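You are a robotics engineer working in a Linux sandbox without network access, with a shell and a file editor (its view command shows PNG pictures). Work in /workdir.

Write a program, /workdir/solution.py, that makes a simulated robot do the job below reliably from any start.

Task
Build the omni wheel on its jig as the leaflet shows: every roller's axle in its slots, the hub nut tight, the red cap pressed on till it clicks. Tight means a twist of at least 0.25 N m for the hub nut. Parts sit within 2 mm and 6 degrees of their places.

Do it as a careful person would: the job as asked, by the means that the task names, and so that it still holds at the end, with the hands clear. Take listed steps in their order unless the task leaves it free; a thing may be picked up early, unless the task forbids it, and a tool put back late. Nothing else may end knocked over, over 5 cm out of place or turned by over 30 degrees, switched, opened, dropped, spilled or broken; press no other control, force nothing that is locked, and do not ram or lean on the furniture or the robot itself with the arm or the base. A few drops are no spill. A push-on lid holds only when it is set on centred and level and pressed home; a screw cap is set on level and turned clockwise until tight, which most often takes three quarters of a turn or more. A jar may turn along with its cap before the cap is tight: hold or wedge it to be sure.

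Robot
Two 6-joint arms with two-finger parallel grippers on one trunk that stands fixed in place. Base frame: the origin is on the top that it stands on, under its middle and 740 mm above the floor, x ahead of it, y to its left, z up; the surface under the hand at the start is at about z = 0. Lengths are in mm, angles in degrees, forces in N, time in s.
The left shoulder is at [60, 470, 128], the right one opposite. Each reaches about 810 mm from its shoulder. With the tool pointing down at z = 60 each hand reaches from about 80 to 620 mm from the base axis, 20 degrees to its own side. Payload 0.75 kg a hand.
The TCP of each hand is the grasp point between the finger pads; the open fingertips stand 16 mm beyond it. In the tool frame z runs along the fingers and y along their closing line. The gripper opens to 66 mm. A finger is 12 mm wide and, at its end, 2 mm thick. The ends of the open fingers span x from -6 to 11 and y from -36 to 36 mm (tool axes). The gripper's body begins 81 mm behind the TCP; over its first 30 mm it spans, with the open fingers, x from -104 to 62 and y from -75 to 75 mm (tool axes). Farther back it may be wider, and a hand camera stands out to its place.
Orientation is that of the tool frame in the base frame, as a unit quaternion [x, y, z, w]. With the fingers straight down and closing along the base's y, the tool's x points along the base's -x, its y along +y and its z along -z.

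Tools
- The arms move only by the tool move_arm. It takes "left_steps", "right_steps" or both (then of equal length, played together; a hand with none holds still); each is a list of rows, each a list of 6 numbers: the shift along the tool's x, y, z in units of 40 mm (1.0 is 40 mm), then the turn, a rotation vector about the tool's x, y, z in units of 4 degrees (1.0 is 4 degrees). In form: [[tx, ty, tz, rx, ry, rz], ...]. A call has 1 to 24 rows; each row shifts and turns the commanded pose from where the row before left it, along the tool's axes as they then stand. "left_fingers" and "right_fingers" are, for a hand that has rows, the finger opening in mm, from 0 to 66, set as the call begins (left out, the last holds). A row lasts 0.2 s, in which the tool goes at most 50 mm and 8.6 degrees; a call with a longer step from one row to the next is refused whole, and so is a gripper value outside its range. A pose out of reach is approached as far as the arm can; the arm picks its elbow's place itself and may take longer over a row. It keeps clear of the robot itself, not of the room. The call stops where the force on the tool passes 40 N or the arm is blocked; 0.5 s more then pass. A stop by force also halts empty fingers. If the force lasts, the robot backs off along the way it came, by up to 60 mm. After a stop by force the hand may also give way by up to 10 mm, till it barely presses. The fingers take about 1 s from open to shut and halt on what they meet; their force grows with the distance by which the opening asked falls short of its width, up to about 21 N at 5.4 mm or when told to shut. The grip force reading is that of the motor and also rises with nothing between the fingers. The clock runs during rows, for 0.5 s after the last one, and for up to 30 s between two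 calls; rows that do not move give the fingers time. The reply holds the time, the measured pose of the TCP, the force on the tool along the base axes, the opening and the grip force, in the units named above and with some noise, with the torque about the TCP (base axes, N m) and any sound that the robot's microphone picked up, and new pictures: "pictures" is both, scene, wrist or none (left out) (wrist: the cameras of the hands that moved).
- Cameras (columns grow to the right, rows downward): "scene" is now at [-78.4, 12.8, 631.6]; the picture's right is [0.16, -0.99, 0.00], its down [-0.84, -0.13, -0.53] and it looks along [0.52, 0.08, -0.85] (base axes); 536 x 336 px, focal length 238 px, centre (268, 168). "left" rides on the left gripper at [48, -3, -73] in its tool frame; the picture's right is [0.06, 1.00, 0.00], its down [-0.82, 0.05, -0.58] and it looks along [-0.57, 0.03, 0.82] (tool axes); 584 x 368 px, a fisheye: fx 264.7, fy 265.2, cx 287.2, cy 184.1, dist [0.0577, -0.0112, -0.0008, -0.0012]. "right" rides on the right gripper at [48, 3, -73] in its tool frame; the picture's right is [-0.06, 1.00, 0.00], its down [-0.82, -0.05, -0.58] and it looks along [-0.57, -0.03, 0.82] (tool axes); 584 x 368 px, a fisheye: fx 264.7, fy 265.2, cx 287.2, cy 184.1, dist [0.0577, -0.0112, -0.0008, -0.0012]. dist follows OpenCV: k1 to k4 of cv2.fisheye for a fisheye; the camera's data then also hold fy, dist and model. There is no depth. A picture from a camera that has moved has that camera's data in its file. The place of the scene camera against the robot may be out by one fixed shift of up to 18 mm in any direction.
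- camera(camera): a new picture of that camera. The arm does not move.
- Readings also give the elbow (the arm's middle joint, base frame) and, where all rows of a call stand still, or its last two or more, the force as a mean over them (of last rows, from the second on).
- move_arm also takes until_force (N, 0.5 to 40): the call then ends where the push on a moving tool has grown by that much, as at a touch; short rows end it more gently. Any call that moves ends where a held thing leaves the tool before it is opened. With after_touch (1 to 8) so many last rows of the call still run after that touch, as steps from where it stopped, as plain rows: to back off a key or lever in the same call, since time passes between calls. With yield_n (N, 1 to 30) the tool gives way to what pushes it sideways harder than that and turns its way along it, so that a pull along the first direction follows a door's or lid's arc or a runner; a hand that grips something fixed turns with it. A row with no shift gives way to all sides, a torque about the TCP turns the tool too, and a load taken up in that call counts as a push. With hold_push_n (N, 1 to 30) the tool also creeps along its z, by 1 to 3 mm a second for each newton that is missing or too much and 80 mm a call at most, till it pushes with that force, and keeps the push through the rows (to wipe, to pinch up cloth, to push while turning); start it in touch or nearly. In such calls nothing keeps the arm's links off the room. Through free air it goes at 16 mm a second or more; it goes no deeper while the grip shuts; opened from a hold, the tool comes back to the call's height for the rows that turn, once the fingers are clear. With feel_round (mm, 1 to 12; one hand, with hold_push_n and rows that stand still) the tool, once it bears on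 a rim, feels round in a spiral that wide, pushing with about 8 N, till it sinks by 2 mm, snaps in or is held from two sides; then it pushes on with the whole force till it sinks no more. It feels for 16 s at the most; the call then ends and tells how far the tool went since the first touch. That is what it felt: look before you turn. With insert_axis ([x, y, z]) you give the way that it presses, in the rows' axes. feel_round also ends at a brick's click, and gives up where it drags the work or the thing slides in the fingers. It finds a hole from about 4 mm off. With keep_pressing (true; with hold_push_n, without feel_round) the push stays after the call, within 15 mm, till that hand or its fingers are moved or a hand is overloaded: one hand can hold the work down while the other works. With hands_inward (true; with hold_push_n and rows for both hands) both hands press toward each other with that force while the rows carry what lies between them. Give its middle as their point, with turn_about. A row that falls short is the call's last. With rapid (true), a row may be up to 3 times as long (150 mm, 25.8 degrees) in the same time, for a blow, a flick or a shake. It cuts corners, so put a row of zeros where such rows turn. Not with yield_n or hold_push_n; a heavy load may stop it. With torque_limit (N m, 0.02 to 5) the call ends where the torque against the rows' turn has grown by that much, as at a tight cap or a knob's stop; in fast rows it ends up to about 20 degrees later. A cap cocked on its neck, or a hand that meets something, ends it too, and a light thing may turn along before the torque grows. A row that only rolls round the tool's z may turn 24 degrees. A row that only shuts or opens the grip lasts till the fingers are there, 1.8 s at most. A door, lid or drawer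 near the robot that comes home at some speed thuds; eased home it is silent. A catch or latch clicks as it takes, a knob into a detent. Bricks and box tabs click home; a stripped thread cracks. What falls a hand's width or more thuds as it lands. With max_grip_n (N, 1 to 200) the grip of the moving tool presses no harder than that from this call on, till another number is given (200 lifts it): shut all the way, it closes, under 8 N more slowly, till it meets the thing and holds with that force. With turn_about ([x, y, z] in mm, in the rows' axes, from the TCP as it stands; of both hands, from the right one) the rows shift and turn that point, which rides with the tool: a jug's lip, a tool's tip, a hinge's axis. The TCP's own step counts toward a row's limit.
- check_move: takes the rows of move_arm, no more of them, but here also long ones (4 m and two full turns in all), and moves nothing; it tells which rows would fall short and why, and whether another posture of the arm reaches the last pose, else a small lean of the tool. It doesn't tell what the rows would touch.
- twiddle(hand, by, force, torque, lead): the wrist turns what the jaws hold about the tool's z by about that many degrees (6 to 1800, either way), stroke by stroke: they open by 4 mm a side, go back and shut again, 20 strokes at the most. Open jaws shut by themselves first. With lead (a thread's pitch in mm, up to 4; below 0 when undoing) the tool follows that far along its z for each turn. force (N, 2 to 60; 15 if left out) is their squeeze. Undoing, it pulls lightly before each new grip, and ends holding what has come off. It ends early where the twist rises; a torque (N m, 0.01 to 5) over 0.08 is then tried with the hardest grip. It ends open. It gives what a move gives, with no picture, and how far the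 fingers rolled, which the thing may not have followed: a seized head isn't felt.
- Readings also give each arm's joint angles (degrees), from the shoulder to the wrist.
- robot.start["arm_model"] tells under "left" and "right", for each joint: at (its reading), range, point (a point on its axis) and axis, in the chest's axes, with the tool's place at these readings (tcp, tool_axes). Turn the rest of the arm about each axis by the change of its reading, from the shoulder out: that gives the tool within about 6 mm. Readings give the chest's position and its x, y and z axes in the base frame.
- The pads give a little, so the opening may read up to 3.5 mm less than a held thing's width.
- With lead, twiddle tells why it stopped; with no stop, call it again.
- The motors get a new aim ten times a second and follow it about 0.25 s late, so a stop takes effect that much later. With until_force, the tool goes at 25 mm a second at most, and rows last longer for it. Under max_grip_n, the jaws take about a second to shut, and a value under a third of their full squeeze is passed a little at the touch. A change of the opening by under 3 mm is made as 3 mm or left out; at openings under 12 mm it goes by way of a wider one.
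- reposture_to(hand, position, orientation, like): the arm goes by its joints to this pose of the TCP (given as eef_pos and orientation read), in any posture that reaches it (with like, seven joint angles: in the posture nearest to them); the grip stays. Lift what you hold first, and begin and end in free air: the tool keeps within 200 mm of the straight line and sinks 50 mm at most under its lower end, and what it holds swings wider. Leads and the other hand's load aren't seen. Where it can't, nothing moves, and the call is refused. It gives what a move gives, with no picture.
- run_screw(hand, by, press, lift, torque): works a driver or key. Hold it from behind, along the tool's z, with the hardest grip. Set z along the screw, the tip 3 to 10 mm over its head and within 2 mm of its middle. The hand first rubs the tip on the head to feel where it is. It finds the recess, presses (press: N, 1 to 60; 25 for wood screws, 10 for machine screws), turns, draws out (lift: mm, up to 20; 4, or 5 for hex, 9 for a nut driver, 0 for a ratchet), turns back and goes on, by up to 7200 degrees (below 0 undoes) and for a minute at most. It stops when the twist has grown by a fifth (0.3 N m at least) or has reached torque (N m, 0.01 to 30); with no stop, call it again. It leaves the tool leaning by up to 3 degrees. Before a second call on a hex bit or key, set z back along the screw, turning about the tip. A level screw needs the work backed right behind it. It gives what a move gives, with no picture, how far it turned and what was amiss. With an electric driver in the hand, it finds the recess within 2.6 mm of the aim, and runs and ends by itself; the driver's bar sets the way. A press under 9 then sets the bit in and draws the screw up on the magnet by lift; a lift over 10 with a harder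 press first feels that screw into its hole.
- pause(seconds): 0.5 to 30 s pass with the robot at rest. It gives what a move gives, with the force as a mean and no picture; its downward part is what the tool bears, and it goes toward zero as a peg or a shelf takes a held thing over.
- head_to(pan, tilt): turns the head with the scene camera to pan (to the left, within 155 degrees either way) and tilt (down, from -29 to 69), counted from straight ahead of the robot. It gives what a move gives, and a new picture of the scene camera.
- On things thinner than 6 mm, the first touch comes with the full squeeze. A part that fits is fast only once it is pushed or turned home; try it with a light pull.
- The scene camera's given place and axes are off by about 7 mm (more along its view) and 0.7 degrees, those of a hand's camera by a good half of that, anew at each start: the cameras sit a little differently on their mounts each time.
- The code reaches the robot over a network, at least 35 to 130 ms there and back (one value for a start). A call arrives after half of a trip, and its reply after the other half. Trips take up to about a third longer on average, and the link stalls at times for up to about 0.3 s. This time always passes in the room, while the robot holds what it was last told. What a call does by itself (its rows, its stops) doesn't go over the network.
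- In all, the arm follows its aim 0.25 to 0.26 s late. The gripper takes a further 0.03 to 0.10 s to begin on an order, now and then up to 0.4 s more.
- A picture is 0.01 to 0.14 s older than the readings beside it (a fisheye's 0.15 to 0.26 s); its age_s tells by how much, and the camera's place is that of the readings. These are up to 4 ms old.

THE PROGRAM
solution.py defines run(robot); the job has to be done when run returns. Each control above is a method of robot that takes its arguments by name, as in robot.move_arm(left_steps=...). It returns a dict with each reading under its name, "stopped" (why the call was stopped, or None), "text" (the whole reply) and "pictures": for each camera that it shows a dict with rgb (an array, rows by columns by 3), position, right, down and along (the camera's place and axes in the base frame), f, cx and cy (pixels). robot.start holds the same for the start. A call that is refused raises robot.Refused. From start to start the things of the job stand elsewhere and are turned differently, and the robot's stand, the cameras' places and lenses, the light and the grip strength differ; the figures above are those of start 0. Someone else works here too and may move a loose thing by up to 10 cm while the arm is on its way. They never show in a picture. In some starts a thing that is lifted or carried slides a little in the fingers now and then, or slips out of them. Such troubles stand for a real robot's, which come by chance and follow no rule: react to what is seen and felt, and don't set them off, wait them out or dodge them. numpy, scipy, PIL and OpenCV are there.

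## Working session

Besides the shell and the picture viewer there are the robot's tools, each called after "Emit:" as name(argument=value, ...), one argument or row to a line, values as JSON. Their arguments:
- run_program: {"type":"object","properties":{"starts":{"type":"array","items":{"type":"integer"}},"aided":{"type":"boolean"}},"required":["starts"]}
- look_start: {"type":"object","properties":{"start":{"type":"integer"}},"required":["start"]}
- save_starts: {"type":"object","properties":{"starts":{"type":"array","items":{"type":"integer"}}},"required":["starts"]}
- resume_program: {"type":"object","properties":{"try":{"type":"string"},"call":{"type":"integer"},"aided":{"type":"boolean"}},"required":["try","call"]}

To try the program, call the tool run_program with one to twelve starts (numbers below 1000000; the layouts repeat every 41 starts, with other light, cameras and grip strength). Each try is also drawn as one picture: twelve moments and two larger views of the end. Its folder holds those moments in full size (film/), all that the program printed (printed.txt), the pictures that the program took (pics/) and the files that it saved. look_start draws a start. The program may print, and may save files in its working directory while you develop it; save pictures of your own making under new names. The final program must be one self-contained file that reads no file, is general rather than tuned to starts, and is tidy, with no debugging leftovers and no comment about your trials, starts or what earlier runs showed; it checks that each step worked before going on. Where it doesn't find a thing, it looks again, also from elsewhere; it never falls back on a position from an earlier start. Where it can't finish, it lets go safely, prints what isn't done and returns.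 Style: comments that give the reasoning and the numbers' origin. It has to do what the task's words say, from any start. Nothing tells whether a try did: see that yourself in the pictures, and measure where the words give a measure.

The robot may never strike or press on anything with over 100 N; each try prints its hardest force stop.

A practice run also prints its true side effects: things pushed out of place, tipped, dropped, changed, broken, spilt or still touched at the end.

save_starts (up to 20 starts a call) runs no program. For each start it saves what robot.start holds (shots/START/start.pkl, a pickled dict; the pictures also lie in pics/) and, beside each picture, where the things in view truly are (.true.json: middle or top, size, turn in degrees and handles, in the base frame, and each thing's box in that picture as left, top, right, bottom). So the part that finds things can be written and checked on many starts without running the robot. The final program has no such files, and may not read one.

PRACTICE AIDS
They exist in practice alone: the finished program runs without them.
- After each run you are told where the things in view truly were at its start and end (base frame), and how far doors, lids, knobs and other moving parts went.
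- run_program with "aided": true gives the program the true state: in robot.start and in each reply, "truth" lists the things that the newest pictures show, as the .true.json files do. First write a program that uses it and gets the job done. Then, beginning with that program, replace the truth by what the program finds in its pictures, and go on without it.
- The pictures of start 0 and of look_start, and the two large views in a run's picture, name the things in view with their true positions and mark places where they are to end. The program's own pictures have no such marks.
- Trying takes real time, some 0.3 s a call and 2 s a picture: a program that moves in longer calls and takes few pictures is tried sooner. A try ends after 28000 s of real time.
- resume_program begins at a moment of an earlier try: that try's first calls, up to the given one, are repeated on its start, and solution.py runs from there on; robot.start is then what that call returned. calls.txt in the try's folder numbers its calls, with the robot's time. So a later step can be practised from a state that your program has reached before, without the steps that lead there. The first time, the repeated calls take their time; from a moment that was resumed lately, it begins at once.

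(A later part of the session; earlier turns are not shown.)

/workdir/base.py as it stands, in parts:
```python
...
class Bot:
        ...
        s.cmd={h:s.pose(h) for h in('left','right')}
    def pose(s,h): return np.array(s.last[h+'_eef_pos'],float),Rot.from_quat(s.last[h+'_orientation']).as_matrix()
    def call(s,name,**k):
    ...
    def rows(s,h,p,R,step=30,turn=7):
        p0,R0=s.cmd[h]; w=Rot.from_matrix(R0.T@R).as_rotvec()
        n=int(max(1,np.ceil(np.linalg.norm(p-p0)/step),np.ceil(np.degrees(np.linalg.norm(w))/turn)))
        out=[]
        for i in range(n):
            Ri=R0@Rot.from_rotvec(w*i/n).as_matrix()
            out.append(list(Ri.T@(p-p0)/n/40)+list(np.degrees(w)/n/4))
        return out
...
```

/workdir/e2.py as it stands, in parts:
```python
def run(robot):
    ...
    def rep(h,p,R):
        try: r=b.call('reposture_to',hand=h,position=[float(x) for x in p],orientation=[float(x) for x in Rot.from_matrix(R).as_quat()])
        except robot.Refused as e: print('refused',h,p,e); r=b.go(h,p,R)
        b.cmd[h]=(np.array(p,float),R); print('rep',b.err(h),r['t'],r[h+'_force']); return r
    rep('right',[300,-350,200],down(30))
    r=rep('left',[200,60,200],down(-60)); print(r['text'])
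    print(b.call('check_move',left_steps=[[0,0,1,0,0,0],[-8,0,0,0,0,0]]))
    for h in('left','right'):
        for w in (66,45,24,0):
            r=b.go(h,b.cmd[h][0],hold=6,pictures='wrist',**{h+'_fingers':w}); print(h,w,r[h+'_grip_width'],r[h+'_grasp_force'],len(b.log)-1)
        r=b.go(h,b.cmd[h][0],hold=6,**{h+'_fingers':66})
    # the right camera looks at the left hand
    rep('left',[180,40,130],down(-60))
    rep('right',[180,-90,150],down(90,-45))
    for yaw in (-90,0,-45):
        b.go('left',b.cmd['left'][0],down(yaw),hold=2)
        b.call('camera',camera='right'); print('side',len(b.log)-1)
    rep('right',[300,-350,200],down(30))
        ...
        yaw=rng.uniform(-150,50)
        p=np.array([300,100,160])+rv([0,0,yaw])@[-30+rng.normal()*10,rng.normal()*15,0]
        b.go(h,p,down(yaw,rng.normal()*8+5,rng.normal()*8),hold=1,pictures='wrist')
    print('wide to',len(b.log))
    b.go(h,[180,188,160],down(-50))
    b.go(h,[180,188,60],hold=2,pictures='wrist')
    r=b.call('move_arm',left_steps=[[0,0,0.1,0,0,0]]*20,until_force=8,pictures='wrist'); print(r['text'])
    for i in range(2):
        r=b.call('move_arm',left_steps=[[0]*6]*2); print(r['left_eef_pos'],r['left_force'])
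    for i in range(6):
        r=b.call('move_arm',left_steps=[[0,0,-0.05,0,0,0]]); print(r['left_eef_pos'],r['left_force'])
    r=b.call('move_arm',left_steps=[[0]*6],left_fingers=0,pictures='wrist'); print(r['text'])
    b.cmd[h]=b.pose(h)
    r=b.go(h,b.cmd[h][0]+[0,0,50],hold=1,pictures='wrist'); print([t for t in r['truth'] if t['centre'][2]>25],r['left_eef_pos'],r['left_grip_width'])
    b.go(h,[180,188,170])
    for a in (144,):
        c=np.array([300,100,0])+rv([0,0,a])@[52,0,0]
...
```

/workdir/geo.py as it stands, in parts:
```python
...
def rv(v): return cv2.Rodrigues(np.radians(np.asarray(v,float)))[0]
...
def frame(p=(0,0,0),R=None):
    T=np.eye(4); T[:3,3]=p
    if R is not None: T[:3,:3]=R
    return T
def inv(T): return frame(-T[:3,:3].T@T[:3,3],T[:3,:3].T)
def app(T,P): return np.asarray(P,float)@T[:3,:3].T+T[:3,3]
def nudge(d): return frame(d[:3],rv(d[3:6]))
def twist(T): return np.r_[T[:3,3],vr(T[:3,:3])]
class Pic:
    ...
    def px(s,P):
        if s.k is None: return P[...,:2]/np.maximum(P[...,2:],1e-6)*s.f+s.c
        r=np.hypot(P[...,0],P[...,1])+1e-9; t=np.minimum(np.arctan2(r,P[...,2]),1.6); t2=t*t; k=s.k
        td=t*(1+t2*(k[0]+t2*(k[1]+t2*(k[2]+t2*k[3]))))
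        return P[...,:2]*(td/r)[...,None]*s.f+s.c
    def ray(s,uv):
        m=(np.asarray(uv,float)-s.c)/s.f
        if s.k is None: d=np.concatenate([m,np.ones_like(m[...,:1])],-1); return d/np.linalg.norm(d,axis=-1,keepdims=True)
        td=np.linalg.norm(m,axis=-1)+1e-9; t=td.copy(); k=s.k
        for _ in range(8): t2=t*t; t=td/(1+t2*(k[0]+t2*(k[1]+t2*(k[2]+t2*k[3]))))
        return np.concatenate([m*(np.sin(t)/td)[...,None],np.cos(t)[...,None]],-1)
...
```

```bash
cd /workdir; cat > trk.py <<'E'
from geo import *
from scipy.spatial import ConvexHull
def polar(r,a,z=0.):
    a=np.radians(a); return np.stack(np.broadcast_arrays(r*np.cos(a),r*np.sin(a),z),-1)
def at(P,z):
    P=np.array(P,float); return np.c_[P[:,:2],np.full(len(P),z)]
class Shape:
    def __init__(s,step=2.5,counts=None):
        s.P=[];s.D=[];s.tag=[];s.hulls=[];s.lathes=[];s.step=step;s.counts=counts;s.made=[];s.solid_on=counts is None
    def line(s,pts,tag=0,closed=False):
        pts=np.array(pts,float)
        if closed: pts=np.r_[pts,pts[:1]]
        for a,b in zip(pts[:-1],pts[1:]):
            L=np.linalg.norm(b-a); n=max(1,int(round(L/s.step))) if s.counts is None else s.counts[len(s.made)]
            s.made.append(n)
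            t=(np.arange(n)+.5)/n; s.P.append(a+t[:,None]*(b-a)); s.D.append(np.tile((b-a)/L,(n,1))); s.tag+=[tag]*n
    def arc(s,r,z,a0=0,a1=360,tag=0,c=(0,0,0)):
        n=max(1,int(round(np.radians(a1-a0)*r/s.step))) if s.counts is None else s.counts[len(s.made)]
        s.made.append(n)
        a=a0+(np.arange(n)+.5)/n*(a1-a0); s.P.append(polar(r,a,z)+c); s.D.append(polar(1,a+90)); s.tag+=[tag]*n
    def hull(s,pts):
        if s.solid_on: s.hulls.append(np.unique(ConvexHull(pts).equations.round(5),axis=0))
    def prism(s,poly,z0,z1): s.hull(np.r_[at(poly,z0),at(poly,z1)])
    def lathe(s,prof,tag=0,solid=True):
        prof=np.array(prof,float); s.lathes.append((prof,tag))
        if solid: s.hull(np.concatenate([polar(r,np.arange(0,360,18),z) for r,z in prof]))
    def done(s):
        s.P=np.concatenate(s.P) if s.P else np.zeros((0,3)); s.D=np.concatenate(s.D) if s.D else np.zeros((0,3)); s.tag=np.array(s.tag,int)
        s.rings=[]
        for prof,tag in s.lathes:
            for a,b in zip(prof[:-1],prof[1:]):
                L=np.linalg.norm(b-a); n=max(1,int(round(L/s.step))) if s.counts is None else s.counts[len(s.made)]
                s.made.append(n)
                for t in (np.arange(n)+.5)/n: s.rings.append([*(a+t*(b-a)),*((b-a)/L),tag])
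        s.rings=np.array(s.rings).reshape(-1,5)
        if s.hulls: s.planes=np.concatenate(s.hulls).astype(np.float32); s.first=np.cumsum([0]+[len(h) for h in s.hulls[:-1]])
        return s
    def edges(s,eye):
        r,z,dr,dz,tag=s.rings.T
        c=(r+dr/np.where(abs(dz)<1e-6,1e-6,dz)*(eye[2]-z))/(np.hypot(*eye[:2])+1e-6)
        ok=np.tile(abs(c)<.97,2); h=np.degrees(np.arccos(np.clip(c,-1,1))); a=np.degrees(np.arctan2(eye[1],eye[0]))+np.r_[h,-h]
        t=lambda v:np.tile(v,2)
        P=polar(t(r),a,t(z)); D=polar(t(dr),a,t(dz))
        return np.r_[s.P,P],np.r_[s.D,D],np.r_[s.tag,t(tag)],np.r_[np.ones(len(s.P),bool),ok]
    def hides(s,P,eye,grow=-0.25):
        if not s.hulls or not len(P): return np.zeros(len(P),bool)
        e=(s.planes[:,:3]@eye+s.planes[:,3]-grow).astype(np.float32)[:,None]
        p=s.planes[:,:3]@P.T.astype(np.float32)+(s.planes[:,3:]-np.float32(grow))
        with np.errstate(divide='ignore',invalid='ignore'): t=e/(e-p)
        lo=np.maximum.reduceat(np.where(e>0,np.where(p>0,np.float32(2),t),np.float32(0)),s.first)
        hi=np.minimum.reduceat(np.where((e<=0)&(p>0),t,np.float32(1)),s.first)
        return (lo<hi).any(0)
def spider(s,turn,a,g,R,rh,z0,z1,slot=None,tag=0):
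    c,n=np.cos(np.radians(36)),np.sin(np.radians(36))
    uv=lambda u,v:np.array([u*c+v*n,u*n-v*c,0])
    root=np.array([np.sqrt(rh**2-a*a),a,0]); knee=np.array([(g+a*c)/n,a,0]); tip=uv(np.sqrt(R*R-g*g),g)
    half=np.degrees(np.arctan2(tip[1],tip[0])); h0=np.degrees(np.arcsin(a/rh))
    M=np.array([1,-1,1])
    for k in range(5):
        A=turn+72*k; Q=rv([0,0,A]).T
        for m in (1,M):
            f=lambda pts,z: at(np.array(pts)*m@Q,z)
            s.line(f([root,knee,tip],z0),tag)
            if slot:
                u1,u2,zo=slot
                s.line(f([root,knee,uv(u1,g),[u1/c,0,0]],z1),tag); s.line(f([uv(u2,g),tip],zo),tag)
            else: s.line(f([root,knee,tip],z1),tag); zo=z1
            s.line(np.r_[f([tip],z0),f([tip],zo)],tag); s.line(np.r_[f([knee],z0),f([knee],z1)],tag)
        s.arc(R,z0,A-half,A+half,tag); s.arc(R,zo,A-half,A+half,tag)
        s.prism(np.array([root*[.9,1,1],knee,knee*M,root*[.9,-1,1]])@Q,z0,z1)
        s.prism(np.r_[[knee,knee*M],polar(R,np.linspace(-half,half,4))]@Q,z0,zo)
        if slot: s.prism(np.array([knee,knee*M,uv(u1,g),uv(u1,g)*M,[u1/c,0,0]])@Q,z0,z1)
    return h0
def gaps(s,turn,h0,r,z):
    for k in range(5): s.arc(r,z,turn+72*k+h0,turn+72*k+72-h0)
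def pent(r,z,turn=0): return polar(r,turn+72*np.arange(5),z)
MID=dict(a0=4.5,g0=21.5,R0=62,h1=7,rh=22,a=6,g=21.5,R=62,z2=15,z3=29,zo=27,u1=48,u2=55.5,rb=19,top=36,rp=15.5)
def middle(p,counts=None):
    s=Shape(counts=counts)
    spider(s,0,p['a0'],p['g0'],p['R0'],p['rh'],0,p['h1'])
    h=spider(s,36,p['a'],p['g'],p['R'],p['rh'],p['z2'],p['z3'],(p['u1'],p['u2'],p['zo']))
    s.lathe([(p['rh'],0),(p['rh'],p['z3'])]); gaps(s,36,h,p['rh'],p['z3'])
    s.lathe([(p['rb'],p['z3']),(p['rb'],p['top'])]); s.arc(p['rb'],p['top'])
    s.line(pent(p['rp'],p['top']),closed=True)
    return s.done()
COV=dict(a=4.5,g=21.5,R=62,h1=7,rb=26,top=19,rp=14.5)
def cover(p,counts=None):
    s=Shape(counts=counts)
    h=spider(s,36,p['a'],p['g'],p['R'],p['rb'],0,p['h1'])
    s.lathe([(p['rb'],0),(p['rb'],p['top'])]); s.arc(p['rb'],p['top']); gaps(s,36,h,p['rb'],0)
    s.line(pent(p['rp'],p['top']),closed=True)
    return s.done()
HUB=dict(a=5.5,g=21.5,R=62,rh=22,z2=26,z3=40,zo=38,u1=48,u2=55.5,rp=14.5,zc=88,rq=11,zp=91,rs=5,zs=114,jx=35,jy=75,jz=6,sx=23,sy=63,rj=28,zj=18)
def hub(p,counts=None):
    s=Shape(counts=counts)
    h=spider(s,0,p['a'],p['g'],p['R'],p['rh'],p['z2'],p['z3'],(p['u1'],p['u2'],p['zo']))
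    s.lathe([(p['rh'],p['zj']),(p['rh'],p['z3'])]); gaps(s,0,h,p['rh'],p['z3'])
    lo,mid,hi=pent(p['rp'],p['z3']),pent(p['rp'],p['zc']),pent(p['rq'],p['zp'])
    for ring in (lo,mid,hi): s.line(ring,1,closed=True)
    for k in range(5): s.line([lo[k],mid[k],hi[k]],1)
    s.hull(np.r_[lo,mid,hi]); s.lathe([(p['rs'],p['zp']),(p['rs'],p['zs'])],1); s.arc(p['rs'],p['zs'],tag=1)
    s.lathe([(p['rj'],p['jz']),(p['rj'],p['zj'])],2); s.arc(p['rj'],p['zj'],tag=2)
    x,y=p['jx'],p['jy']
    for m in (1,-1):
        s.line([[m*x,-y+8,p['jz']],[m*x,y-8,p['jz']]],2); s.line([[-x+8,m*y,p['jz']],[x-8,m*y,p['jz']]],2)
        s.line([[m*x,-y+8,0],[m*x,y-8,0]],2); s.line([[-x+8,m*y,0],[x-8,m*y,0]],2)
    s.prism([[x,y],[x,-y],[-x,-y],[-x,y]],0,p['jz'])
    return s.done()
ROL=dict(r0=12,r1=11.2,r2=8.8,L=20,rw=6,ra=2,La=25)
def roller(p,counts=None):
    s=Shape(1.5,counts)
    t=np.linspace(-1,1,9); A=np.linalg.solve([[.25,.0625],[1,1]],[p['r0']-p['r1'],p['r0']-p['r2']])
    s.lathe(np.c_[p['r0']-A[0]*t**2-A[1]*t**4,t*p['L']])
    for m in (1,-1):
        s.arc(p['r2'],m*p['L']); s.arc(p['rw'],m*p['L'],tag=1); s.arc(p['ra'],m*p['La'],tag=2)
        s.lathe([(p['ra'],m*p['L']),(p['ra'],m*p['La'])],2)
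    return s.done()
FIN=dict(xn=8.5,xf=-3,zt=16,yt=0.5,ot=2,xk=18.4,zk=-35,yk=7,ok=21,xb=-25,zb=-46)
def finger(p,m=1,counts=None):
    s=Shape(counts=counts); M=np.array([1,m,1])
    y=lambda z:p['yt']+(p['yk']-p['yt'])*(z-p['zt'])/(p['zk']-p['zt'])
    near=[p['xn'],p['yt'],p['zt']];far=[p['xf'],p['yt'],p['zt']];knee=[p['xk'],p['yk'],p['zk']];back=[p['xb'],y(p['zb']),p['zb']]
    onear=[p['xn'],p['ot'],p['zt']];oknee=[p['xk'],p['ok'],p['zk']]
    s.line(np.array([back,far,near,knee])*M); s.line(np.array([onear,oknee])*M,1)
    s.hull(np.array([near,far,knee,back,onear,oknee,[p['xf'],p['ot'],p['zt']],[p['xb'],26,p['zb']]])*M)
    s.hull(np.array([[x,v,z] for x,z in [(18.4,-35),(25.5,-42),(27,-48),(25,-54),(19,-57),(19,-81),(-22,-81),(-27,-46)] for v in (y(z),min(26.5,21+(-35-z)*.5))])*M)
    return s.done()
def prep(pic):
    if not hasattr(pic,'img'):
        pic.img=cv2.GaussianBlur(np.sqrt(pic.rgb.astype(np.float32)+8)*16,(0,0),0.6)
    return pic.img
def seen(pic,shape,T,others=(),tags=None):
    eye=inv(T)[:3,3]; P,D,tag,ok=shape.edges(eye)
    if tags is not None: ok&=np.isin(tag,tags)
    C=app(T,P); uv=pic.px(C); h,w=pic.rgb.shape[:2]
    ok&=(uv[:,0]>4)&(uv[:,0]<w-5)&(uv[:,1]>4)&(uv[:,1]<h-5)&(C[:,2]>.5*np.hypot(C[:,0],C[:,1]))
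    i=np.flatnonzero(ok); i=i[~shape.hides(P[i],eye)]
    for o,To,grow in others:
        Ti=inv(To); i=i[~o.hides(app(Ti,C[i]),Ti[:3,3],grow)]
    t=pic.px(app(T,P[i]+D[i]*.1))-uv[i]; L=np.linalg.norm(t,axis=1)
    good=L*10*np.linalg.norm(C[i],axis=1)/pic.f[0]>.3; i=i[good]; t=t[good]/L[good,None]
    return i,P[i],uv[i],np.c_[-t[:,1],t[:,0]]
def profile(pic,uv,n,reach):
    img=prep(pic); k=np.arange(-reach-1,reach+1.01,.5); t=np.c_[n[:,1],-n[:,0]]
    g=(uv[:,None,None]+k[None,None,:,None]*n[:,None,None]+np.array([-1.5,0,1.5])[None,:,None,None]*t[:,None,None]).astype(np.float32).reshape(-1,len(k),2)
    v=cv2.remap(img,g[...,0],g[...,1],cv2.INTER_CUBIC,borderMode=cv2.BORDER_REPLICATE).reshape(len(uv),3,len(k),-1).mean(1)
    G=np.linalg.norm(v[:,2:]-v[:,:-2],axis=2); k=k[1:-1]
    a,b,c=G[:,:-2],G[:,1:-1],G[:,2:]
    peak=(b>a)&(b>=c); pos=k[1:-1]+.25*(a-c)/np.minimum(a-2*b+c,-1e-6)
    return np.where(peak,pos,0),np.where(peak,b**2/(b**2+6.**2),0)
def match(pos,q,r,sig):
    w=q*np.exp(-.5*((pos-r[:,None])/sig)**2); W=w.sum(1)
    return (w*pos).sum(1)/(W+1e-9), W/(W+.25)*(w*q).sum(1)/(W+1e-9)
def fit(pic,shape,T,others=(),sd=(5,5,5,3,3,3),sigs=(4,2.5,1.5,1,.8),tags=None,centre=(0,0,0)):
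    T0=T; Cn=frame(centre); Pr=np.diag(1/np.array(sd,float)**2)
    for sig in sigs:
        i,P,uv,n=seen(pic,shape,T,others,tags)
        if len(i)<8: return T,0,None
        pos,q=profile(pic,uv,n,np.ceil(2.5*sig))
        f=lambda X:((pic.px(app(X,P))-uv)*n).sum(1)
        J=np.array([f(T@Cn@nudge(e*.01)@inv(Cn))*100 for e in np.eye(6)]).T
        d0=twist(inv(T0@Cn)@T@Cn); d=np.zeros(6)
        for _ in range(5):
            m,w=match(pos,q,J@d,sig); w=w/(sig*2)**2
            H=J.T@(J*w[:,None])+Pr; d=np.linalg.solve(H,J.T@(w*m)-Pr@d0)
        T=T@Cn@nudge(d)@inv(Cn)
    m,w=match(pos,q,J@d,sig)
    return T,float(np.mean((q*(abs(pos-(J@d)[:,None])<1)).max(1))),np.sqrt(np.diag(np.linalg.inv(H)))
def slide(pic,shape,T,others=(),reach=30,tags=None):
    img=prep(pic)
    if not hasattr(pic,'ori'):
        b=cv2.GaussianBlur(img,(0,0),.8); gx=cv2.Sobel(b,-1,1,0)/8; gy=cv2.Sobel(b,-1,0,1)/8
        xx,xy,yy=(gx*gx).sum(2),(gx*gy).sum(2),(gy*gy).sum(2); e=xx+yy+4.**2
        pic.ori=[cv2.GaussianBlur(v,(0,0),1.2) for v in ((xx-yy)/e,2*xy/e)]
    i,P,uv,n=seen(pic,shape,T,others,tags)
    if len(i)<8: return T,0
    k=max(1,len(i)//300); uv=uv[::k];n=n[::k]
    g=np.arange(-reach,reach+1,2); h,w=img.shape[:2]; u=np.round(uv).astype(int)
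    X=np.clip(u[:,0,None,None]+g[None,None,:],0,w-1); Y=np.clip(u[:,1,None,None]+g[None,:,None],0,h-1)
    S=(np.tensordot(n[:,0]**2-n[:,1]**2,pic.ori[0][Y,X],1)+np.tensordot(2*n[:,0]*n[:,1],pic.ori[1][Y,X],1))/len(uv)
    y,x=np.unravel_index(S.argmax(),S.shape); c=uv.mean(0)
    a,b=pic.ray(c),pic.ray(c+[g[x],g[y]])
    return frame(R=rv(np.degrees(np.cross(a,b))))@T,S.max()
def draw(pic,items,k=3,box=None,g=.7):
    im=cv2.resize((255*(pic.rgb[...,::-1]/255.)**g).astype(np.uint8),None,fx=k,fy=k,interpolation=cv2.INTER_CUBIC); al=[]
    for shape,T,others in items:
        i,P,uv,n=seen(pic,shape,T,others); al.append(uv)
        for u,v in uv: cv2.circle(im,(int(((u+.5)*k-.5)*16),int(((v+.5)*k-.5)*16)),14,(0,255,255),-1,cv2.LINE_AA,4)
    if box is not None:
        if np.isscalar(box): c=np.clip((al[0].min(0)+al[0].max(0))/2,box/2,[584-box/2,368-box/2]).astype(int); box=[c[0]-box//2,c[1]-box//2,c[0]+box//2,c[1]+box//2]
        im=im[int(box[1]*k):int(box[3]*k),int(box[0]*k):int(box[2]*k)]
    return np.ascontiguousarray(im[::-1,::-1])
def sheet(ims,dst,cols):
    h=min(i.shape[0] for i in ims); w=min(i.shape[1] for i in ims); ims=[i[:h,:w] for i in ims]
    while len(ims)%cols: ims.append(ims[0]*0)
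    cv2.imwrite(dst,np.vstack([np.hstack(ims[i:i+cols]) for i in range(0,len(ims),cols)]))
def bundle(build,p,views,free,sigs=(2,1.5,1,1,.8),psd=2.0,vsd=(50,50,50,30,30,30)):
    # views: list of dict(pic,T,others)
    p=dict(p); p0=dict(p)
    for sig in sigs:
        S=build(p); alt=[build({**p,k:p[k]+.02},counts=S.made) for k in free]; rows=[]
        for v in views:
            pic,T=v['pic'],v['T']; i,P,uv,n=seen(pic,S,T,v['others']); eye=inv(T)[:3,3]
            pos,q=profile(pic,uv,n,np.ceil(2.5*sig))
            f=lambda X,P:((pic.px(app(X,P))-uv)*n).sum(1)
            rows.append((np.array([f(T@nudge(e*.01),P)*100 for e in np.eye(6)]).T,np.array([f(T,a.edges(eye)[0][i])*50 for a in alt]).T,pos,q))
        m=len(free); x=np.zeros(m+6*len(views))
        for it in range(4):
            H=np.diag(np.r_[np.full(m,1/psd**2),np.tile(1/np.array(vsd,float)**2,len(views))]); b=np.zeros(len(x)); b[:m]=-np.array([p[k]-p0[k] for k in free])/psd**2; ee=[]
            for j,(Jt,Jp,pos,q) in enumerate(rows):
                ix=np.r_[np.arange(m),m+6*j+np.arange(6)]; J=np.c_[Jp,Jt]; r=J@x[ix]; mm,w=match(pos,q,r,sig); ee.append(np.sqrt((w*(mm-r)**2).sum()/w.sum()))
                H[np.ix_(ix,ix)]+=J.T@(J*w[:,None]); b[ix]+=J.T@(w*mm)
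            x=np.linalg.solve(H,b)
        for k,d in zip(free,x): p[k]+=d
        for j,v in enumerate(views): v['T']=v['T']@nudge(x[m+6*j:m+6*j+6])
    sd=np.sqrt(np.diag(np.linalg.inv(H)))
    print('rms',np.round(np.mean(ee),2),' '.join(f'{k}={p[k]:.2f}({s:.2f})' for k,s in zip(free,sd)))
    return p
def tool(rep,h): return frame(rep[h+'_eef_pos'],Rot.from_quat(rep[h+'_orientation']).as_matrix())
FS={m:finger(FIN,m) for m in (1,-1)}
def fingers(Tct,w,grow=1.5): return [(FS[m],Tct@frame([0,m*w/2,0]),grow) for m in (1,-1)]
def shots(run):
    out=[]
    for k,l in enumerate(pickle.load(open(run+'/log.pkl','rb'))):
        r=l[2]
        for h in ('left','right'):
            if h in r.get('pictures',{}) and h+'_eef_pos' in r:
                pic=Pic(r['pictures'][h]); out.append(dict(k=k,pic=pic,h=h,rep=r,tool=tool(r,h),w=r[h+'_grip_width'],others=fingers(inv(pic.T)@tool(r,h),r[h+'_grip_width'],2.5)))
    return out
E
cat > f1.py <<'E'
from trk import *
import time
V=shots('runs/005_start0')
def init(v,S,c,yaws):
    best=None
    for y in yaws:
        T,s=slide(v['pic'],S,inv(v['pic'].T)@frame(c,rv([0,0,y])),v['others'])
        if best is None or s>best[1]: best=(T,s,y)
    T,sc,sd=fit(v['pic'],S,best[0],v['others'],sd=(10,10,10,4,4,4),centre=(0,0,20)); v['T']=T
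    print(v['k'],best[2],round(best[1],2),round(sc,2),twist(v['pic'].T@T).round(1),sd.round(2))
M=V[15:21]; C=V[24:30]; Hh=V[2:10]+V[11:15]
for v in M: init(v,middle(MID),(465,496,0),range(0,72,6))
for v in C: init(v,cover(COV),(201,-244,0),range(0,72,6))
for v in Hh: init(v,hub(HUB),(300,100,0),[180])
m=bundle(middle,MID,M,[k for k in MID if k not in('R0',)],sigs=(4,3,3,2,2,1.5,1,1,.8))
c=bundle(cover,COV,C,[k for k in COV if k not in('R',)],sigs=(4,3,3,2,2,1.5,1,1,.8))
h=bundle(hub,HUB,Hh,[k for k in HUB if k not in('R','sx','sy','zs')],sigs=(4,3,3,2,2,1.5,1,1,.8))
pickle.dump((m,c,h,[[v['T'] for v in X] for X in (M,C,Hh)]),open('f1.pkl','wb'))
sheet([draw(v['pic'],[(b(p),v['T'],v['others'])],2.4,240) for b,p,v in [(middle,m,M[1]),(middle,m,M[5]),(cover,c,C[5]),(hub,h,Hh[2]),(hub,h,Hh[8]),(hub,h,Hh[10])]],'v/a.png',3)
E
time python3 f1.py
```

```text
62 54 0.44 0.42 [468.3 496.6  -3.4  -2.6  -1.4  54.2] [0.08 0.09 0.24 0.25 0.27 0.1 ]
63 54 0.41 0.43 [ 4.679e+02  4.957e+02 -4.200e+00  1.000e-01 -6.000e-01  5.500e+01] [0.09 0.1  0.22 0.23 0.25 0.11]
64 54 0.43 0.42 [ 4.678e+02  4.959e+02 -3.600e+00 -1.000e-01 -1.200e+00  5.500e+01] [0.08 0.1  0.22 0.25 0.28 0.12]
65 54 0.42 0.44 [466.8 496.3  -4.8  -0.5   1.1  54.9] [0.1  0.08 0.21 0.25 0.22 0.11]
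66 54 0.39 0.39 [470.3 497.9  -2.5  -2.7  -1.8  54.7] [0.14 0.13 0.3  0.26 0.28 0.15]
69 54 0.42 0.45 [467.3 494.5  -2.9  -0.6  -2.9  55.5] [0.09 0.12 0.21 0.26 0.25 0.14]
78 54 0.51 0.59 [ 196.6 -240.1    4.5    1.9   -1.4   54.9] [0.13 0.12 0.29 0.32 0.35 0.13]
79 54 0.48 0.63 [ 199.3 -240.9    4.3    2.3   -2.1   54.4] [0.16 0.12 0.32 0.34 0.31 0.16]
80 54 0.31 0.62 [ 192.5 -238.7    4.6    1.6   -1.9   53. ] [0.12 0.12 0.25 0.32 0.32 0.14]
81 54 0.57 0.59 [ 203.4 -238.1    4.1    1.5   -1.3   55.4] [0.13 0.13 0.26 0.32 0.32 0.15]
82 54 0.49 0.64 [ 194.5 -240.4    5.2    3.    -0.6   53.9] [0.22 0.14 0.41 0.35 0.4  0.2 ]
83 54 0.53 0.65 [ 203.5 -241.7    4.6    1.2   -3.1   54.5] [0.17 0.11 0.28 0.33 0.32 0.19]
2 180 0.39 0.55 [300.6  94.4   1.5  -2.6   1.7 178.4] [0.14 0.12 0.47 0.16 0.18 0.13]
3 180 0.4 0.53 [301.3  94.4  -0.6  -2.6   0.8 178.4] [0.13 0.1  0.33 0.13 0.2  0.12]
4 180 0.38 0.53 [301.4  93.3   2.1  -4.2   3.6 178.4] [0.14 0.12 0.36 0.15 0.17 0.14]
5 180 0.35 0.52 [300.6  91.9   1.9  -2.4   5.  178.3] [0.11 0.14 0.34 0.18 0.14 0.13]
6 180 0.33 0.49 [ 2.994e+02  9.170e+01  1.200e+00 -2.000e-01  4.700e+00  1.783e+02] [0.12 0.14 0.38 0.2  0.14 0.16]
7 180 0.32 0.54 [297.5  91.7   0.4   2.3   4.5 178.2] [0.14 0.13 0.37 0.17 0.17 0.14]
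9 180 0.4 0.58 [300.3  95.2   0.6  -2.2   0.4 178.4] [0.11 0.12 0.36 0.17 0.18 0.13]
10 180 0.33 0.56 [ 2.985e+02  9.560e+01 -1.000e-01 -3.000e-01  1.000e+00  1.784e+02] [0.11 0.14 0.33 0.24 0.15 0.12]
12 180 0.34 0.5 [ 2.978e+02  9.420e+01  2.300e+00  2.000e-01 -0.000e+00  1.785e+02] [0.11 0.13 0.25 0.19 0.16 0.12]
13 180 0.31 0.46 [ 2.982e+02  9.490e+01  5.000e+00 -6.000e-01  2.000e-01  1.788e+02] [0.13 0.16 0.17 0.18 0.16 0.14]
14 180 0.36 0.44 [297.   93.1   4.4   1.6   1.6 178. ] [0.24 0.14 0.22 0.18 0.21 0.18]
15 180 0.37 0.48 [297.3  94.1   3.7   1.9   1.4 178.9] [0.23 0.13 0.22 0.15 0.19 0.15]
rms 0.42 a0=4.41(0.03) g0=22.78(0.03) h1=10.69(0.18) rh=19.63(0.07) a=5.33(0.03) g=21.08(0.03) R=61.64(0.06) z2=10.96(0.19) z3=27.25(0.18) zo=21.53(0.21) u1=47.96(0.06) u2=55.50(2.00) rb=19.75(0.04) top=36.33(0.19) rp=14.92(0.05)
rms 0.31 a=4.35(0.03) g=22.85(0.03) h1=7.53(0.11) rb=26.40(0.04) top=18.33(0.13) rp=14.94(0.05)
rms 0.42 a=5.16(0.03) g=21.45(0.03) rh=21.73(0.06) z2=26.69(0.13) z3=42.98(0.12) zo=42.89(0.13) u1=48.50(0.05) u2=55.50(2.00) rp=15.19(0.03) zc=85.09(0.16) rq=11.99(0.06) zp=89.48(0.15) rs=5.06(0.04) jx=35.40(0.04) jy=76.51(0.06) jz=0.15(0.15) rj=30.30(0.05) zj=26.34(0.18)
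real	0m6.341s
user	0m11.087s
sys	0m0.203s
```

View /workdir/v/a.png

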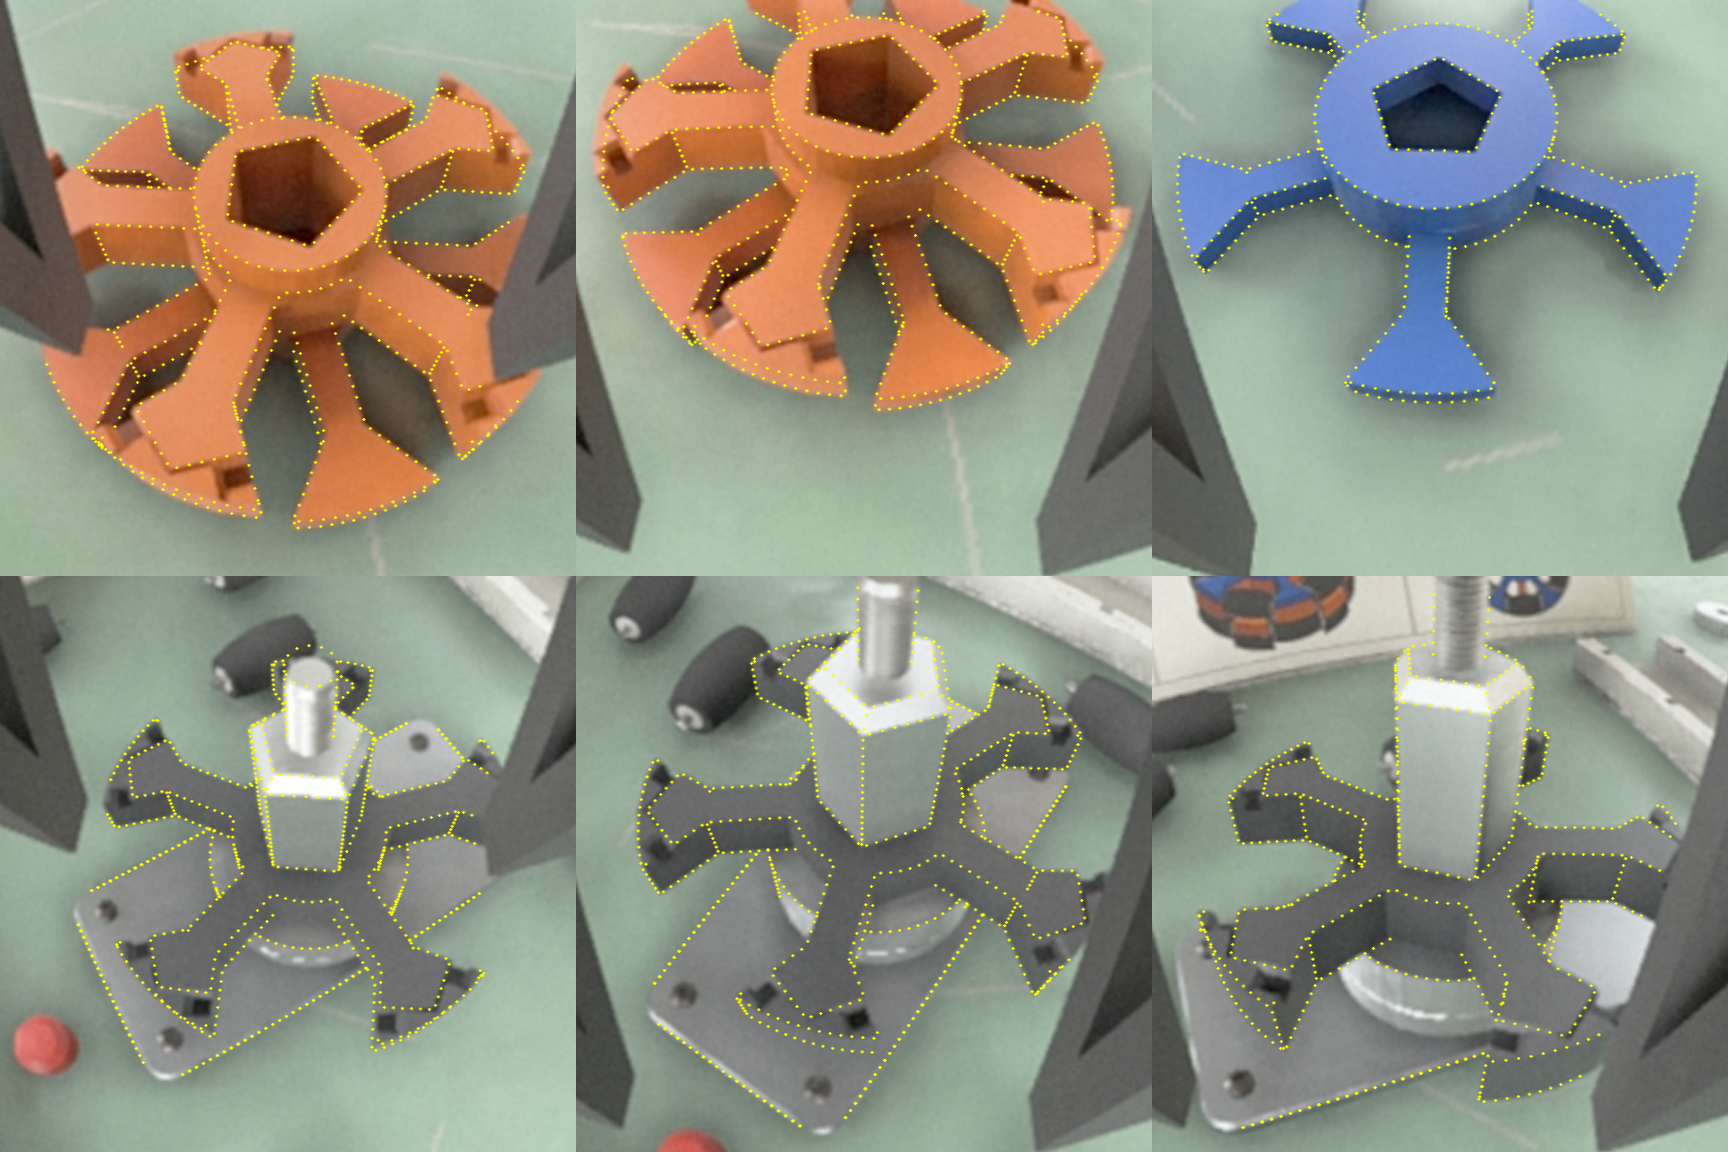

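```bash
cd /workdir; python3 - <<'E'
s=open('trk.py').read()
s=s.replace("pic.img=cv2.GaussianBlur(np.sqrt(pic.rgb.astype(np.float32)+8)*16,(0,0),0.6)","pic.img=cv2.GaussianBlur(255*(pic.rgb.astype(np.float32)/255)**GAM[0],(0,0),0.6)")
s=s.replace("def prep(pic):","GAM=[1.]\ndef prep(pic):")
s=s.replace("    a,b,c=G[:,:-2]","    nz=((v.mean(2)[:,2:-2]/255+1e-3)**(1/GAM[0])); nz=(1.5+4*nz)*GAM[0]*nz**(GAM[0]-1)\n    a,b,c=G[:,:-2]").replace("b**2/(b**2+6.**2)","b**2/(b**2+(1.5*nz)**2)")
s=s.replace("s.lathe([(p['rh'],0),(p['rh'],p['z3'])]); gaps(s,36,h,p['rh'],p['z3'])","s.lathe([(p['rh'],0),(p['rh'],p['z3'])]); gaps(s,36,h,p['rh'],p['z3'])")
s=s.replace("""        s.line([[m*x,-y+8,0],[m*x,y-8,0]],2); s.line([[-x+8,m*y,0],[x-8,m*y,0]],2)\n""","""        for n in (1,-1): s.arc(p['sr'],p['jz'],tag=2,c=(m*p['sx'],n*p['sy'],0))\n""")
s=s.replace("s.lathe([(p['rh'],p['zj']),(p['rh'],p['z3'])]); gaps(s,0,h,p['rh'],p['z3'])","s.lathe([(p['rh'],p['zj']),(p['rh'],p['z3'])]); gaps(s,0,h,p['rh'],p['z3']); s.arc(p['rh'],p['zj'])")
s=s.replace("s.lathe([(p['rj'],p['jz']),(p['rj'],p['zj'])],2); s.arc(p['rj'],p['zj'],tag=2)","s.lathe([(p['rj'],p['jz']),(p['rj'],p['zj'])],2); s.arc(p['rj'],p['zj'],tag=2); s.arc(p['rj'],p['jz'],tag=2)")
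s=s.replace("jx=35,jy=75,jz=6,sx=23,sy=63,rj=28,zj=18","jx=35,jy=75,jz=6,sx=23,sy=62,sr=3.7,rj=30,zj=18")
open('trk.py','w').write(s)
E
cat > f2.py <<'E'
from trk import *
np.set_printoptions(suppress=True,linewidth=200)
m0,c0,h0,Ts=pickle.load(open('f1.pkl','rb'))
for gam in (2.2,1.5,1.0):
    GAM[0]=gam
    V=shots('runs/005_start0')
    M=V[15:21]; C=V[24:30]; Hh=V[2:10]+V[11:15]
    for X,t in zip((M,C,Hh),Ts):
        for v,T in zip(X,t): v['T']=T
    for v in M: v['T']=v['T']@frame([0,0,0])
    m={**m0,'h1':7.5,'z2':11,'zo':26.5,'R':61.7,'R0':61.7,'rh':22,'top':36}; h={**HUB,**h0,'jz':5,'jx':35,'jy':75,'rj':30,'zj':18,'sx':23,'sy':62,'R':61.7,'zo':42}
    print(gam)
    m=bundle(middle,m,M,[k for k in MID if k not in('R',)],sigs=(2,2,1.5,1,1,.8))
    c=bundle(cover,{**c0,'R':61.7},C,[k for k in COV if k not in('R',)],sigs=(2,2,1.5,1,1,.8))
    h=bundle(hub,h,Hh,[k for k in HUB if k not in('R','zs')],sigs=(3,2,2,1.5,1,1,.8))
pickle.dump((m,c,h,[[v['T'] for v in X] for X in (M,C,Hh)]),open('f2.pkl','wb'))
sheet([draw(v['pic'],[(b(p),v['T'],v['others'])],3.6,240) for b,p,v in [(middle,m,M[1]),(hub,h,Hh[10])]],'v/a.png',2)
E
time python3 f2.py
```

```text
2.2
rms 0.4 a0=4.18(0.03) g0=23.01(0.03) R0=61.95(0.05) h1=10.79(0.18) rh=21.60(0.06) a=5.13(0.02) g=21.21(0.03) z2=10.91(0.20) z3=27.23(0.18) zo=27.52(0.19) u1=47.89(0.06) u2=55.50(2.00) rb=19.63(0.04) top=36.36(0.19) rp=15.24(0.05)
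rms 0.33 a=4.15(0.03) g=22.88(0.03) h1=7.97(0.11) rb=26.12(0.03) top=18.67(0.13) rp=15.19(0.05)
rms 0.42 a=5.16(0.02) g=21.22(0.03) rh=21.66(0.05) z2=30.44(0.21) z3=47.06(0.19) zo=47.06(0.20) u1=47.80(0.04) u2=55.50(2.00) rp=14.93(0.03) zc=88.52(0.19) rq=11.88(0.05) zp=92.70(0.19) rs=4.75(0.04) jx=34.36(0.04) jy=74.71(0.07) jz=6.73(0.24) sx=24.26(0.08) sy=64.59(0.09) sr=3.93(0.06) rj=30.10(0.04) zj=16.68(0.27)
1.5
rms 0.39 a0=4.29(0.03) g0=22.92(0.03) R0=61.97(0.05) h1=10.76(0.18) rh=21.59(0.06) a=5.21(0.02) g=21.18(0.03) z2=10.83(0.20) z3=27.22(0.18) zo=27.46(0.19) u1=47.90(0.06) u2=55.50(2.00) rb=19.67(0.04) top=36.32(0.19) rp=15.13(0.05)
rms 0.31 a=4.23(0.03) g=22.82(0.03) h1=7.81(0.11) rb=26.18(0.03) top=18.51(0.12) rp=15.07(0.05)
rms 0.42 a=5.15(0.02) g=21.27(0.03) rh=21.65(0.05) z2=31.30(0.16) z3=47.75(0.14) zo=47.74(0.16) u1=47.88(0.04) u2=55.50(2.00) rp=15.00(0.03) zc=89.34(0.14) rq=11.89(0.05) zp=93.57(0.14) rs=5.01(0.04) jx=34.38(0.04) jy=74.91(0.07) jz=7.36(0.20) sx=24.26(0.09) sy=64.60(0.10) sr=3.77(0.06) rj=30.16(0.04) zj=17.71(0.23)
1.0
rms 0.41 a0=4.37(0.03) g0=22.85(0.03) R0=61.99(0.05) h1=10.71(0.18) rh=21.58(0.06) a=5.27(0.02) g=21.15(0.03) z2=10.81(0.19) z3=27.21(0.18) zo=27.31(0.19) u1=47.93(0.05) u2=55.50(2.00) rb=19.71(0.04) top=36.29(0.19) rp=15.03(0.05)
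rms 0.31 a=4.27(0.03) g=22.77(0.03) h1=7.64(0.11) rb=26.22(0.03) top=18.36(0.12) rp=14.97(0.05)
rms 0.43 a=5.15(0.02) g=21.30(0.03) rh=21.65(0.05) z2=31.34(0.16) z3=47.64(0.14) zo=47.62(0.16) u1=47.93(0.05) u2=55.50(2.00) rp=15.06(0.03) zc=89.31(0.14) rq=11.91(0.05) zp=93.59(0.14) rs=5.04(0.04) jx=34.38(0.04) jy=75.18(0.07) jz=7.22(0.20) sx=24.27(0.09) sy=64.60(0.10) sr=3.66(0.06) rj=30.23(0.04) zj=17.92(0.23)
real	0m8.850s
user	0m16.013s
sys	0m0.134s
```

View /workdir/v/a.png

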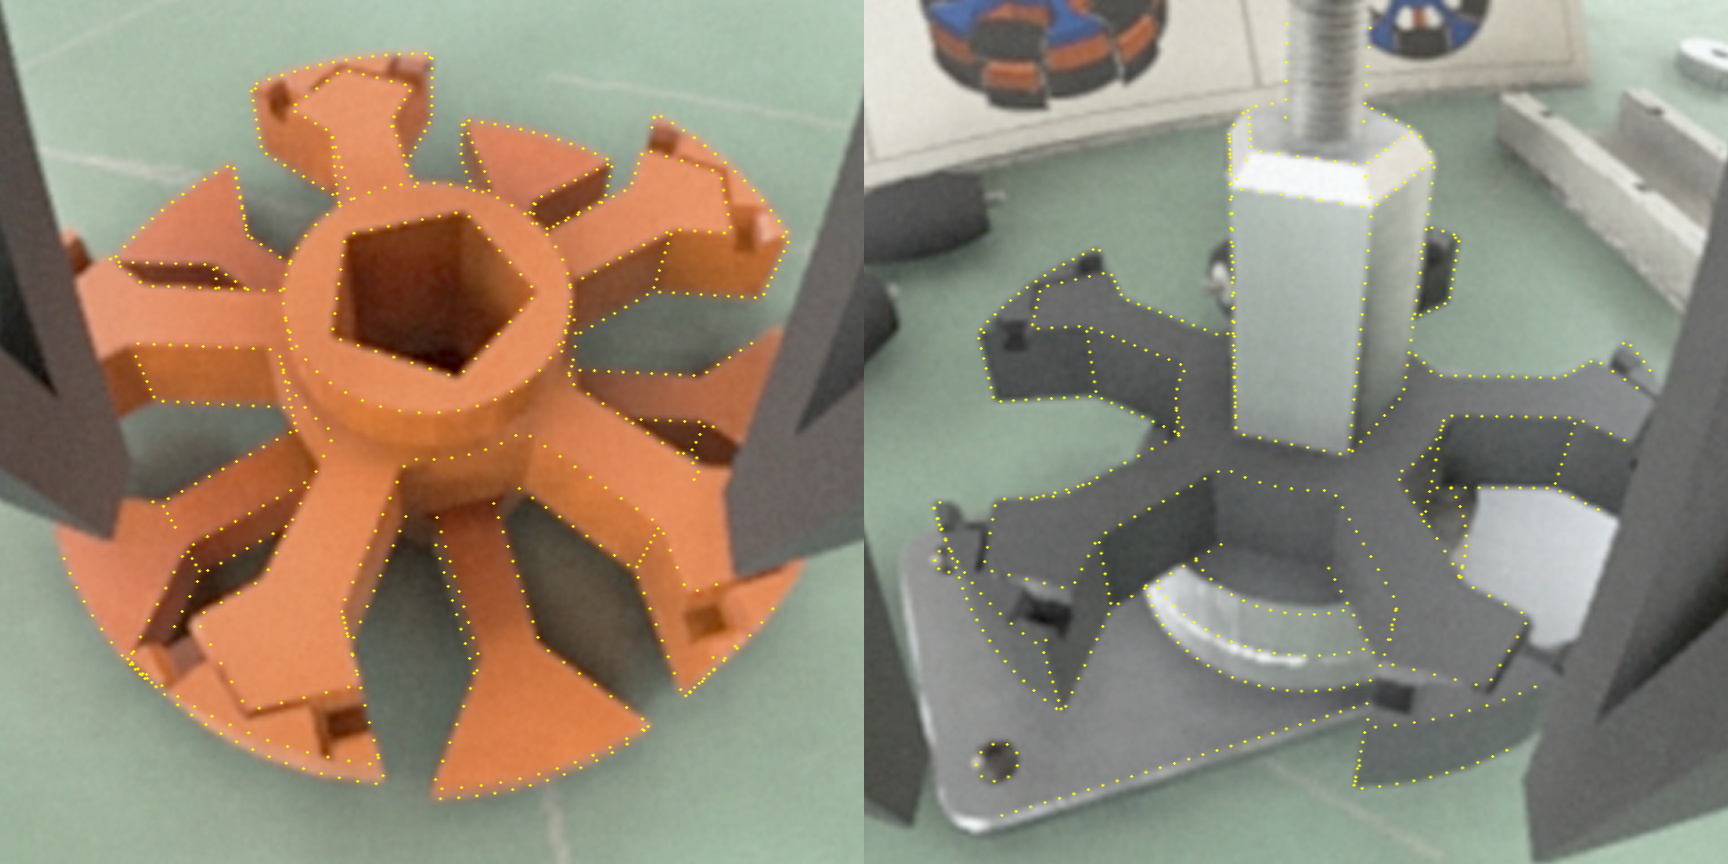

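```bash
cd /workdir; cat > f3.py <<'E'
from trk import *
np.set_printoptions(suppress=True,linewidth=200)
GAM[0]=1.5
V=shots('runs/005_start0'); W=shots('runs/007_start0')
views=[]
def rol(c,yaw): return frame(c,rv([0,0,yaw])@rv([0,90,0]))
S=roller(ROL)
for v,c,y in [(V[22],(180,188,12),-50),(V[23],(180,188,12),-50),(W[-9],(180,188,12),-50),(V[23],(126,107,12),104),(V[12],(180,188,12),-50),(V[13],(180,188,12),-50)]:
    v=dict(v); T,s=slide(v['pic'],S,inv(v['pic'].T)@rol(c,y),v['others'],40)
    T,sc,sd=fit(v['pic'],S,T,v['others'],sd=(10,10,10,4,4,4)); v['T']=T; print(v['k'],s,sc,app(v['pic'].T@T,[0,0,0]).round(1),sd.round(2)); views.append(v)
for v in W[-6:]:
    v=dict(v); X=inv(v['pic'].T)@v['tool']; v['others']=fingers(X,v['w'],-1)
    T,s=slide(v['pic'],S,X@rol((0,0,9),0),v['others'],30)
    T,sc,sd=fit(v['pic'],S,T,v['others'],sd=(5,5,5,3,3,3)); v['T']=T; Q=inv(X)@T; print(v['k'],s,sc,Q[:3,3].round(1),Q[:3,2].round(3),sd.round(2)); views.append(v)
p=bundle(roller,ROL,views,[k for k in ROL if k not in('r0',)],sigs=(2,2,1.5,1,1,.8))
for v in views[6:]:
    Q=inv(v['tool'])@v['pic'].T@v['T']; print(Q[:3,3].round(2),Q[:3,2].round(3))
sheet([draw(v['pic'],[(roller(p),v['T'],v['others'])],4,140) for v in views[:3]+views[7:10]],'v/a.png',3)
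E
time python3 f3.py
```

```text
73 0.585016090161161 0.7733231782913208 [178.7 184.1  10.7] [0.65 0.1  0.25 0.43 1.07 4.  ]
74 0.5866290280519274 0.9048930406570435 [178.7 182.6  10.7] [0.6  0.3  0.17 0.97 1.85 4.  ]
83 0.5604550984752621 0.7658960819244385 [178.6 184.7  11.5] [0.4  0.08 0.24 0.31 0.7  4.  ]
74 0.5759881020036769 0.789315938949585 [123.1 103.7  12.4] [1.02 1.08 0.8  1.13 1.1  4.  ]
13 0.4426532747947543 0.8747743964195251 [182.1 186.7  11.9] [3.07 1.43 0.16 1.19 1.19 4.  ]
14 0.3766975661689424 0.9137974977493286 [180.6 184.6  13.7] [5.08 1.12 0.52 1.64 1.33 4.  ]
96 0.3696583969568265 0.7053865194320679 [-5.2  1.6  9.9] [1.    0.016 0.009] [0.47 0.09 0.26 0.35 0.75 3.  ]
97 0.33935952471579206 0.7203765511512756 [-5.2  1.5 10. ] [1.    0.017 0.012] [0.46 0.09 0.26 0.35 0.73 3.  ]
98 0.3333426499927995 0.7279305458068848 [-5.6  1.4  9.8] [1.    0.018 0.008] [0.47 0.09 0.26 0.35 0.73 3.  ]
102 0.2947536286915994 0.6980334520339966 [-5.7  0.  10.6] [0.999 0.017 0.049] [0.48 0.09 0.26 0.35 0.79 3.  ]
103 0.3097880474517664 0.6913470029830933 [-6.1  0.2 10.2] [0.999 0.014 0.041] [0.48 0.09 0.25 0.35 0.81 3.  ]
104 0.3360255548614637 0.6822559237480164 [-5.7  0.1 10.9] [0.999 0.021 0.049] [0.49 0.1  0.26 0.37 0.77 3.  ]
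rms 0.36 r1=11.29(0.04) r2=8.83(0.05) L=19.12(0.09) rw=5.16(0.06) ra=1.86(0.05) La=23.72(0.12)
[-3.82  1.5   8.48] [0.999 0.02  0.039]
[-3.85  1.38  8.58] [0.999 0.02  0.039]
[-4.14  1.32  8.27] [0.999 0.019 0.034]
[-4.18 -0.01  8.56] [0.999 0.02  0.044]
[-4.51  0.22  8.34] [0.999 0.019 0.046]
[-4.02  0.18  8.64] [0.999 0.02  0.039]
real	0m1.020s
user	0m1.046s
sys	0m0.181s
```

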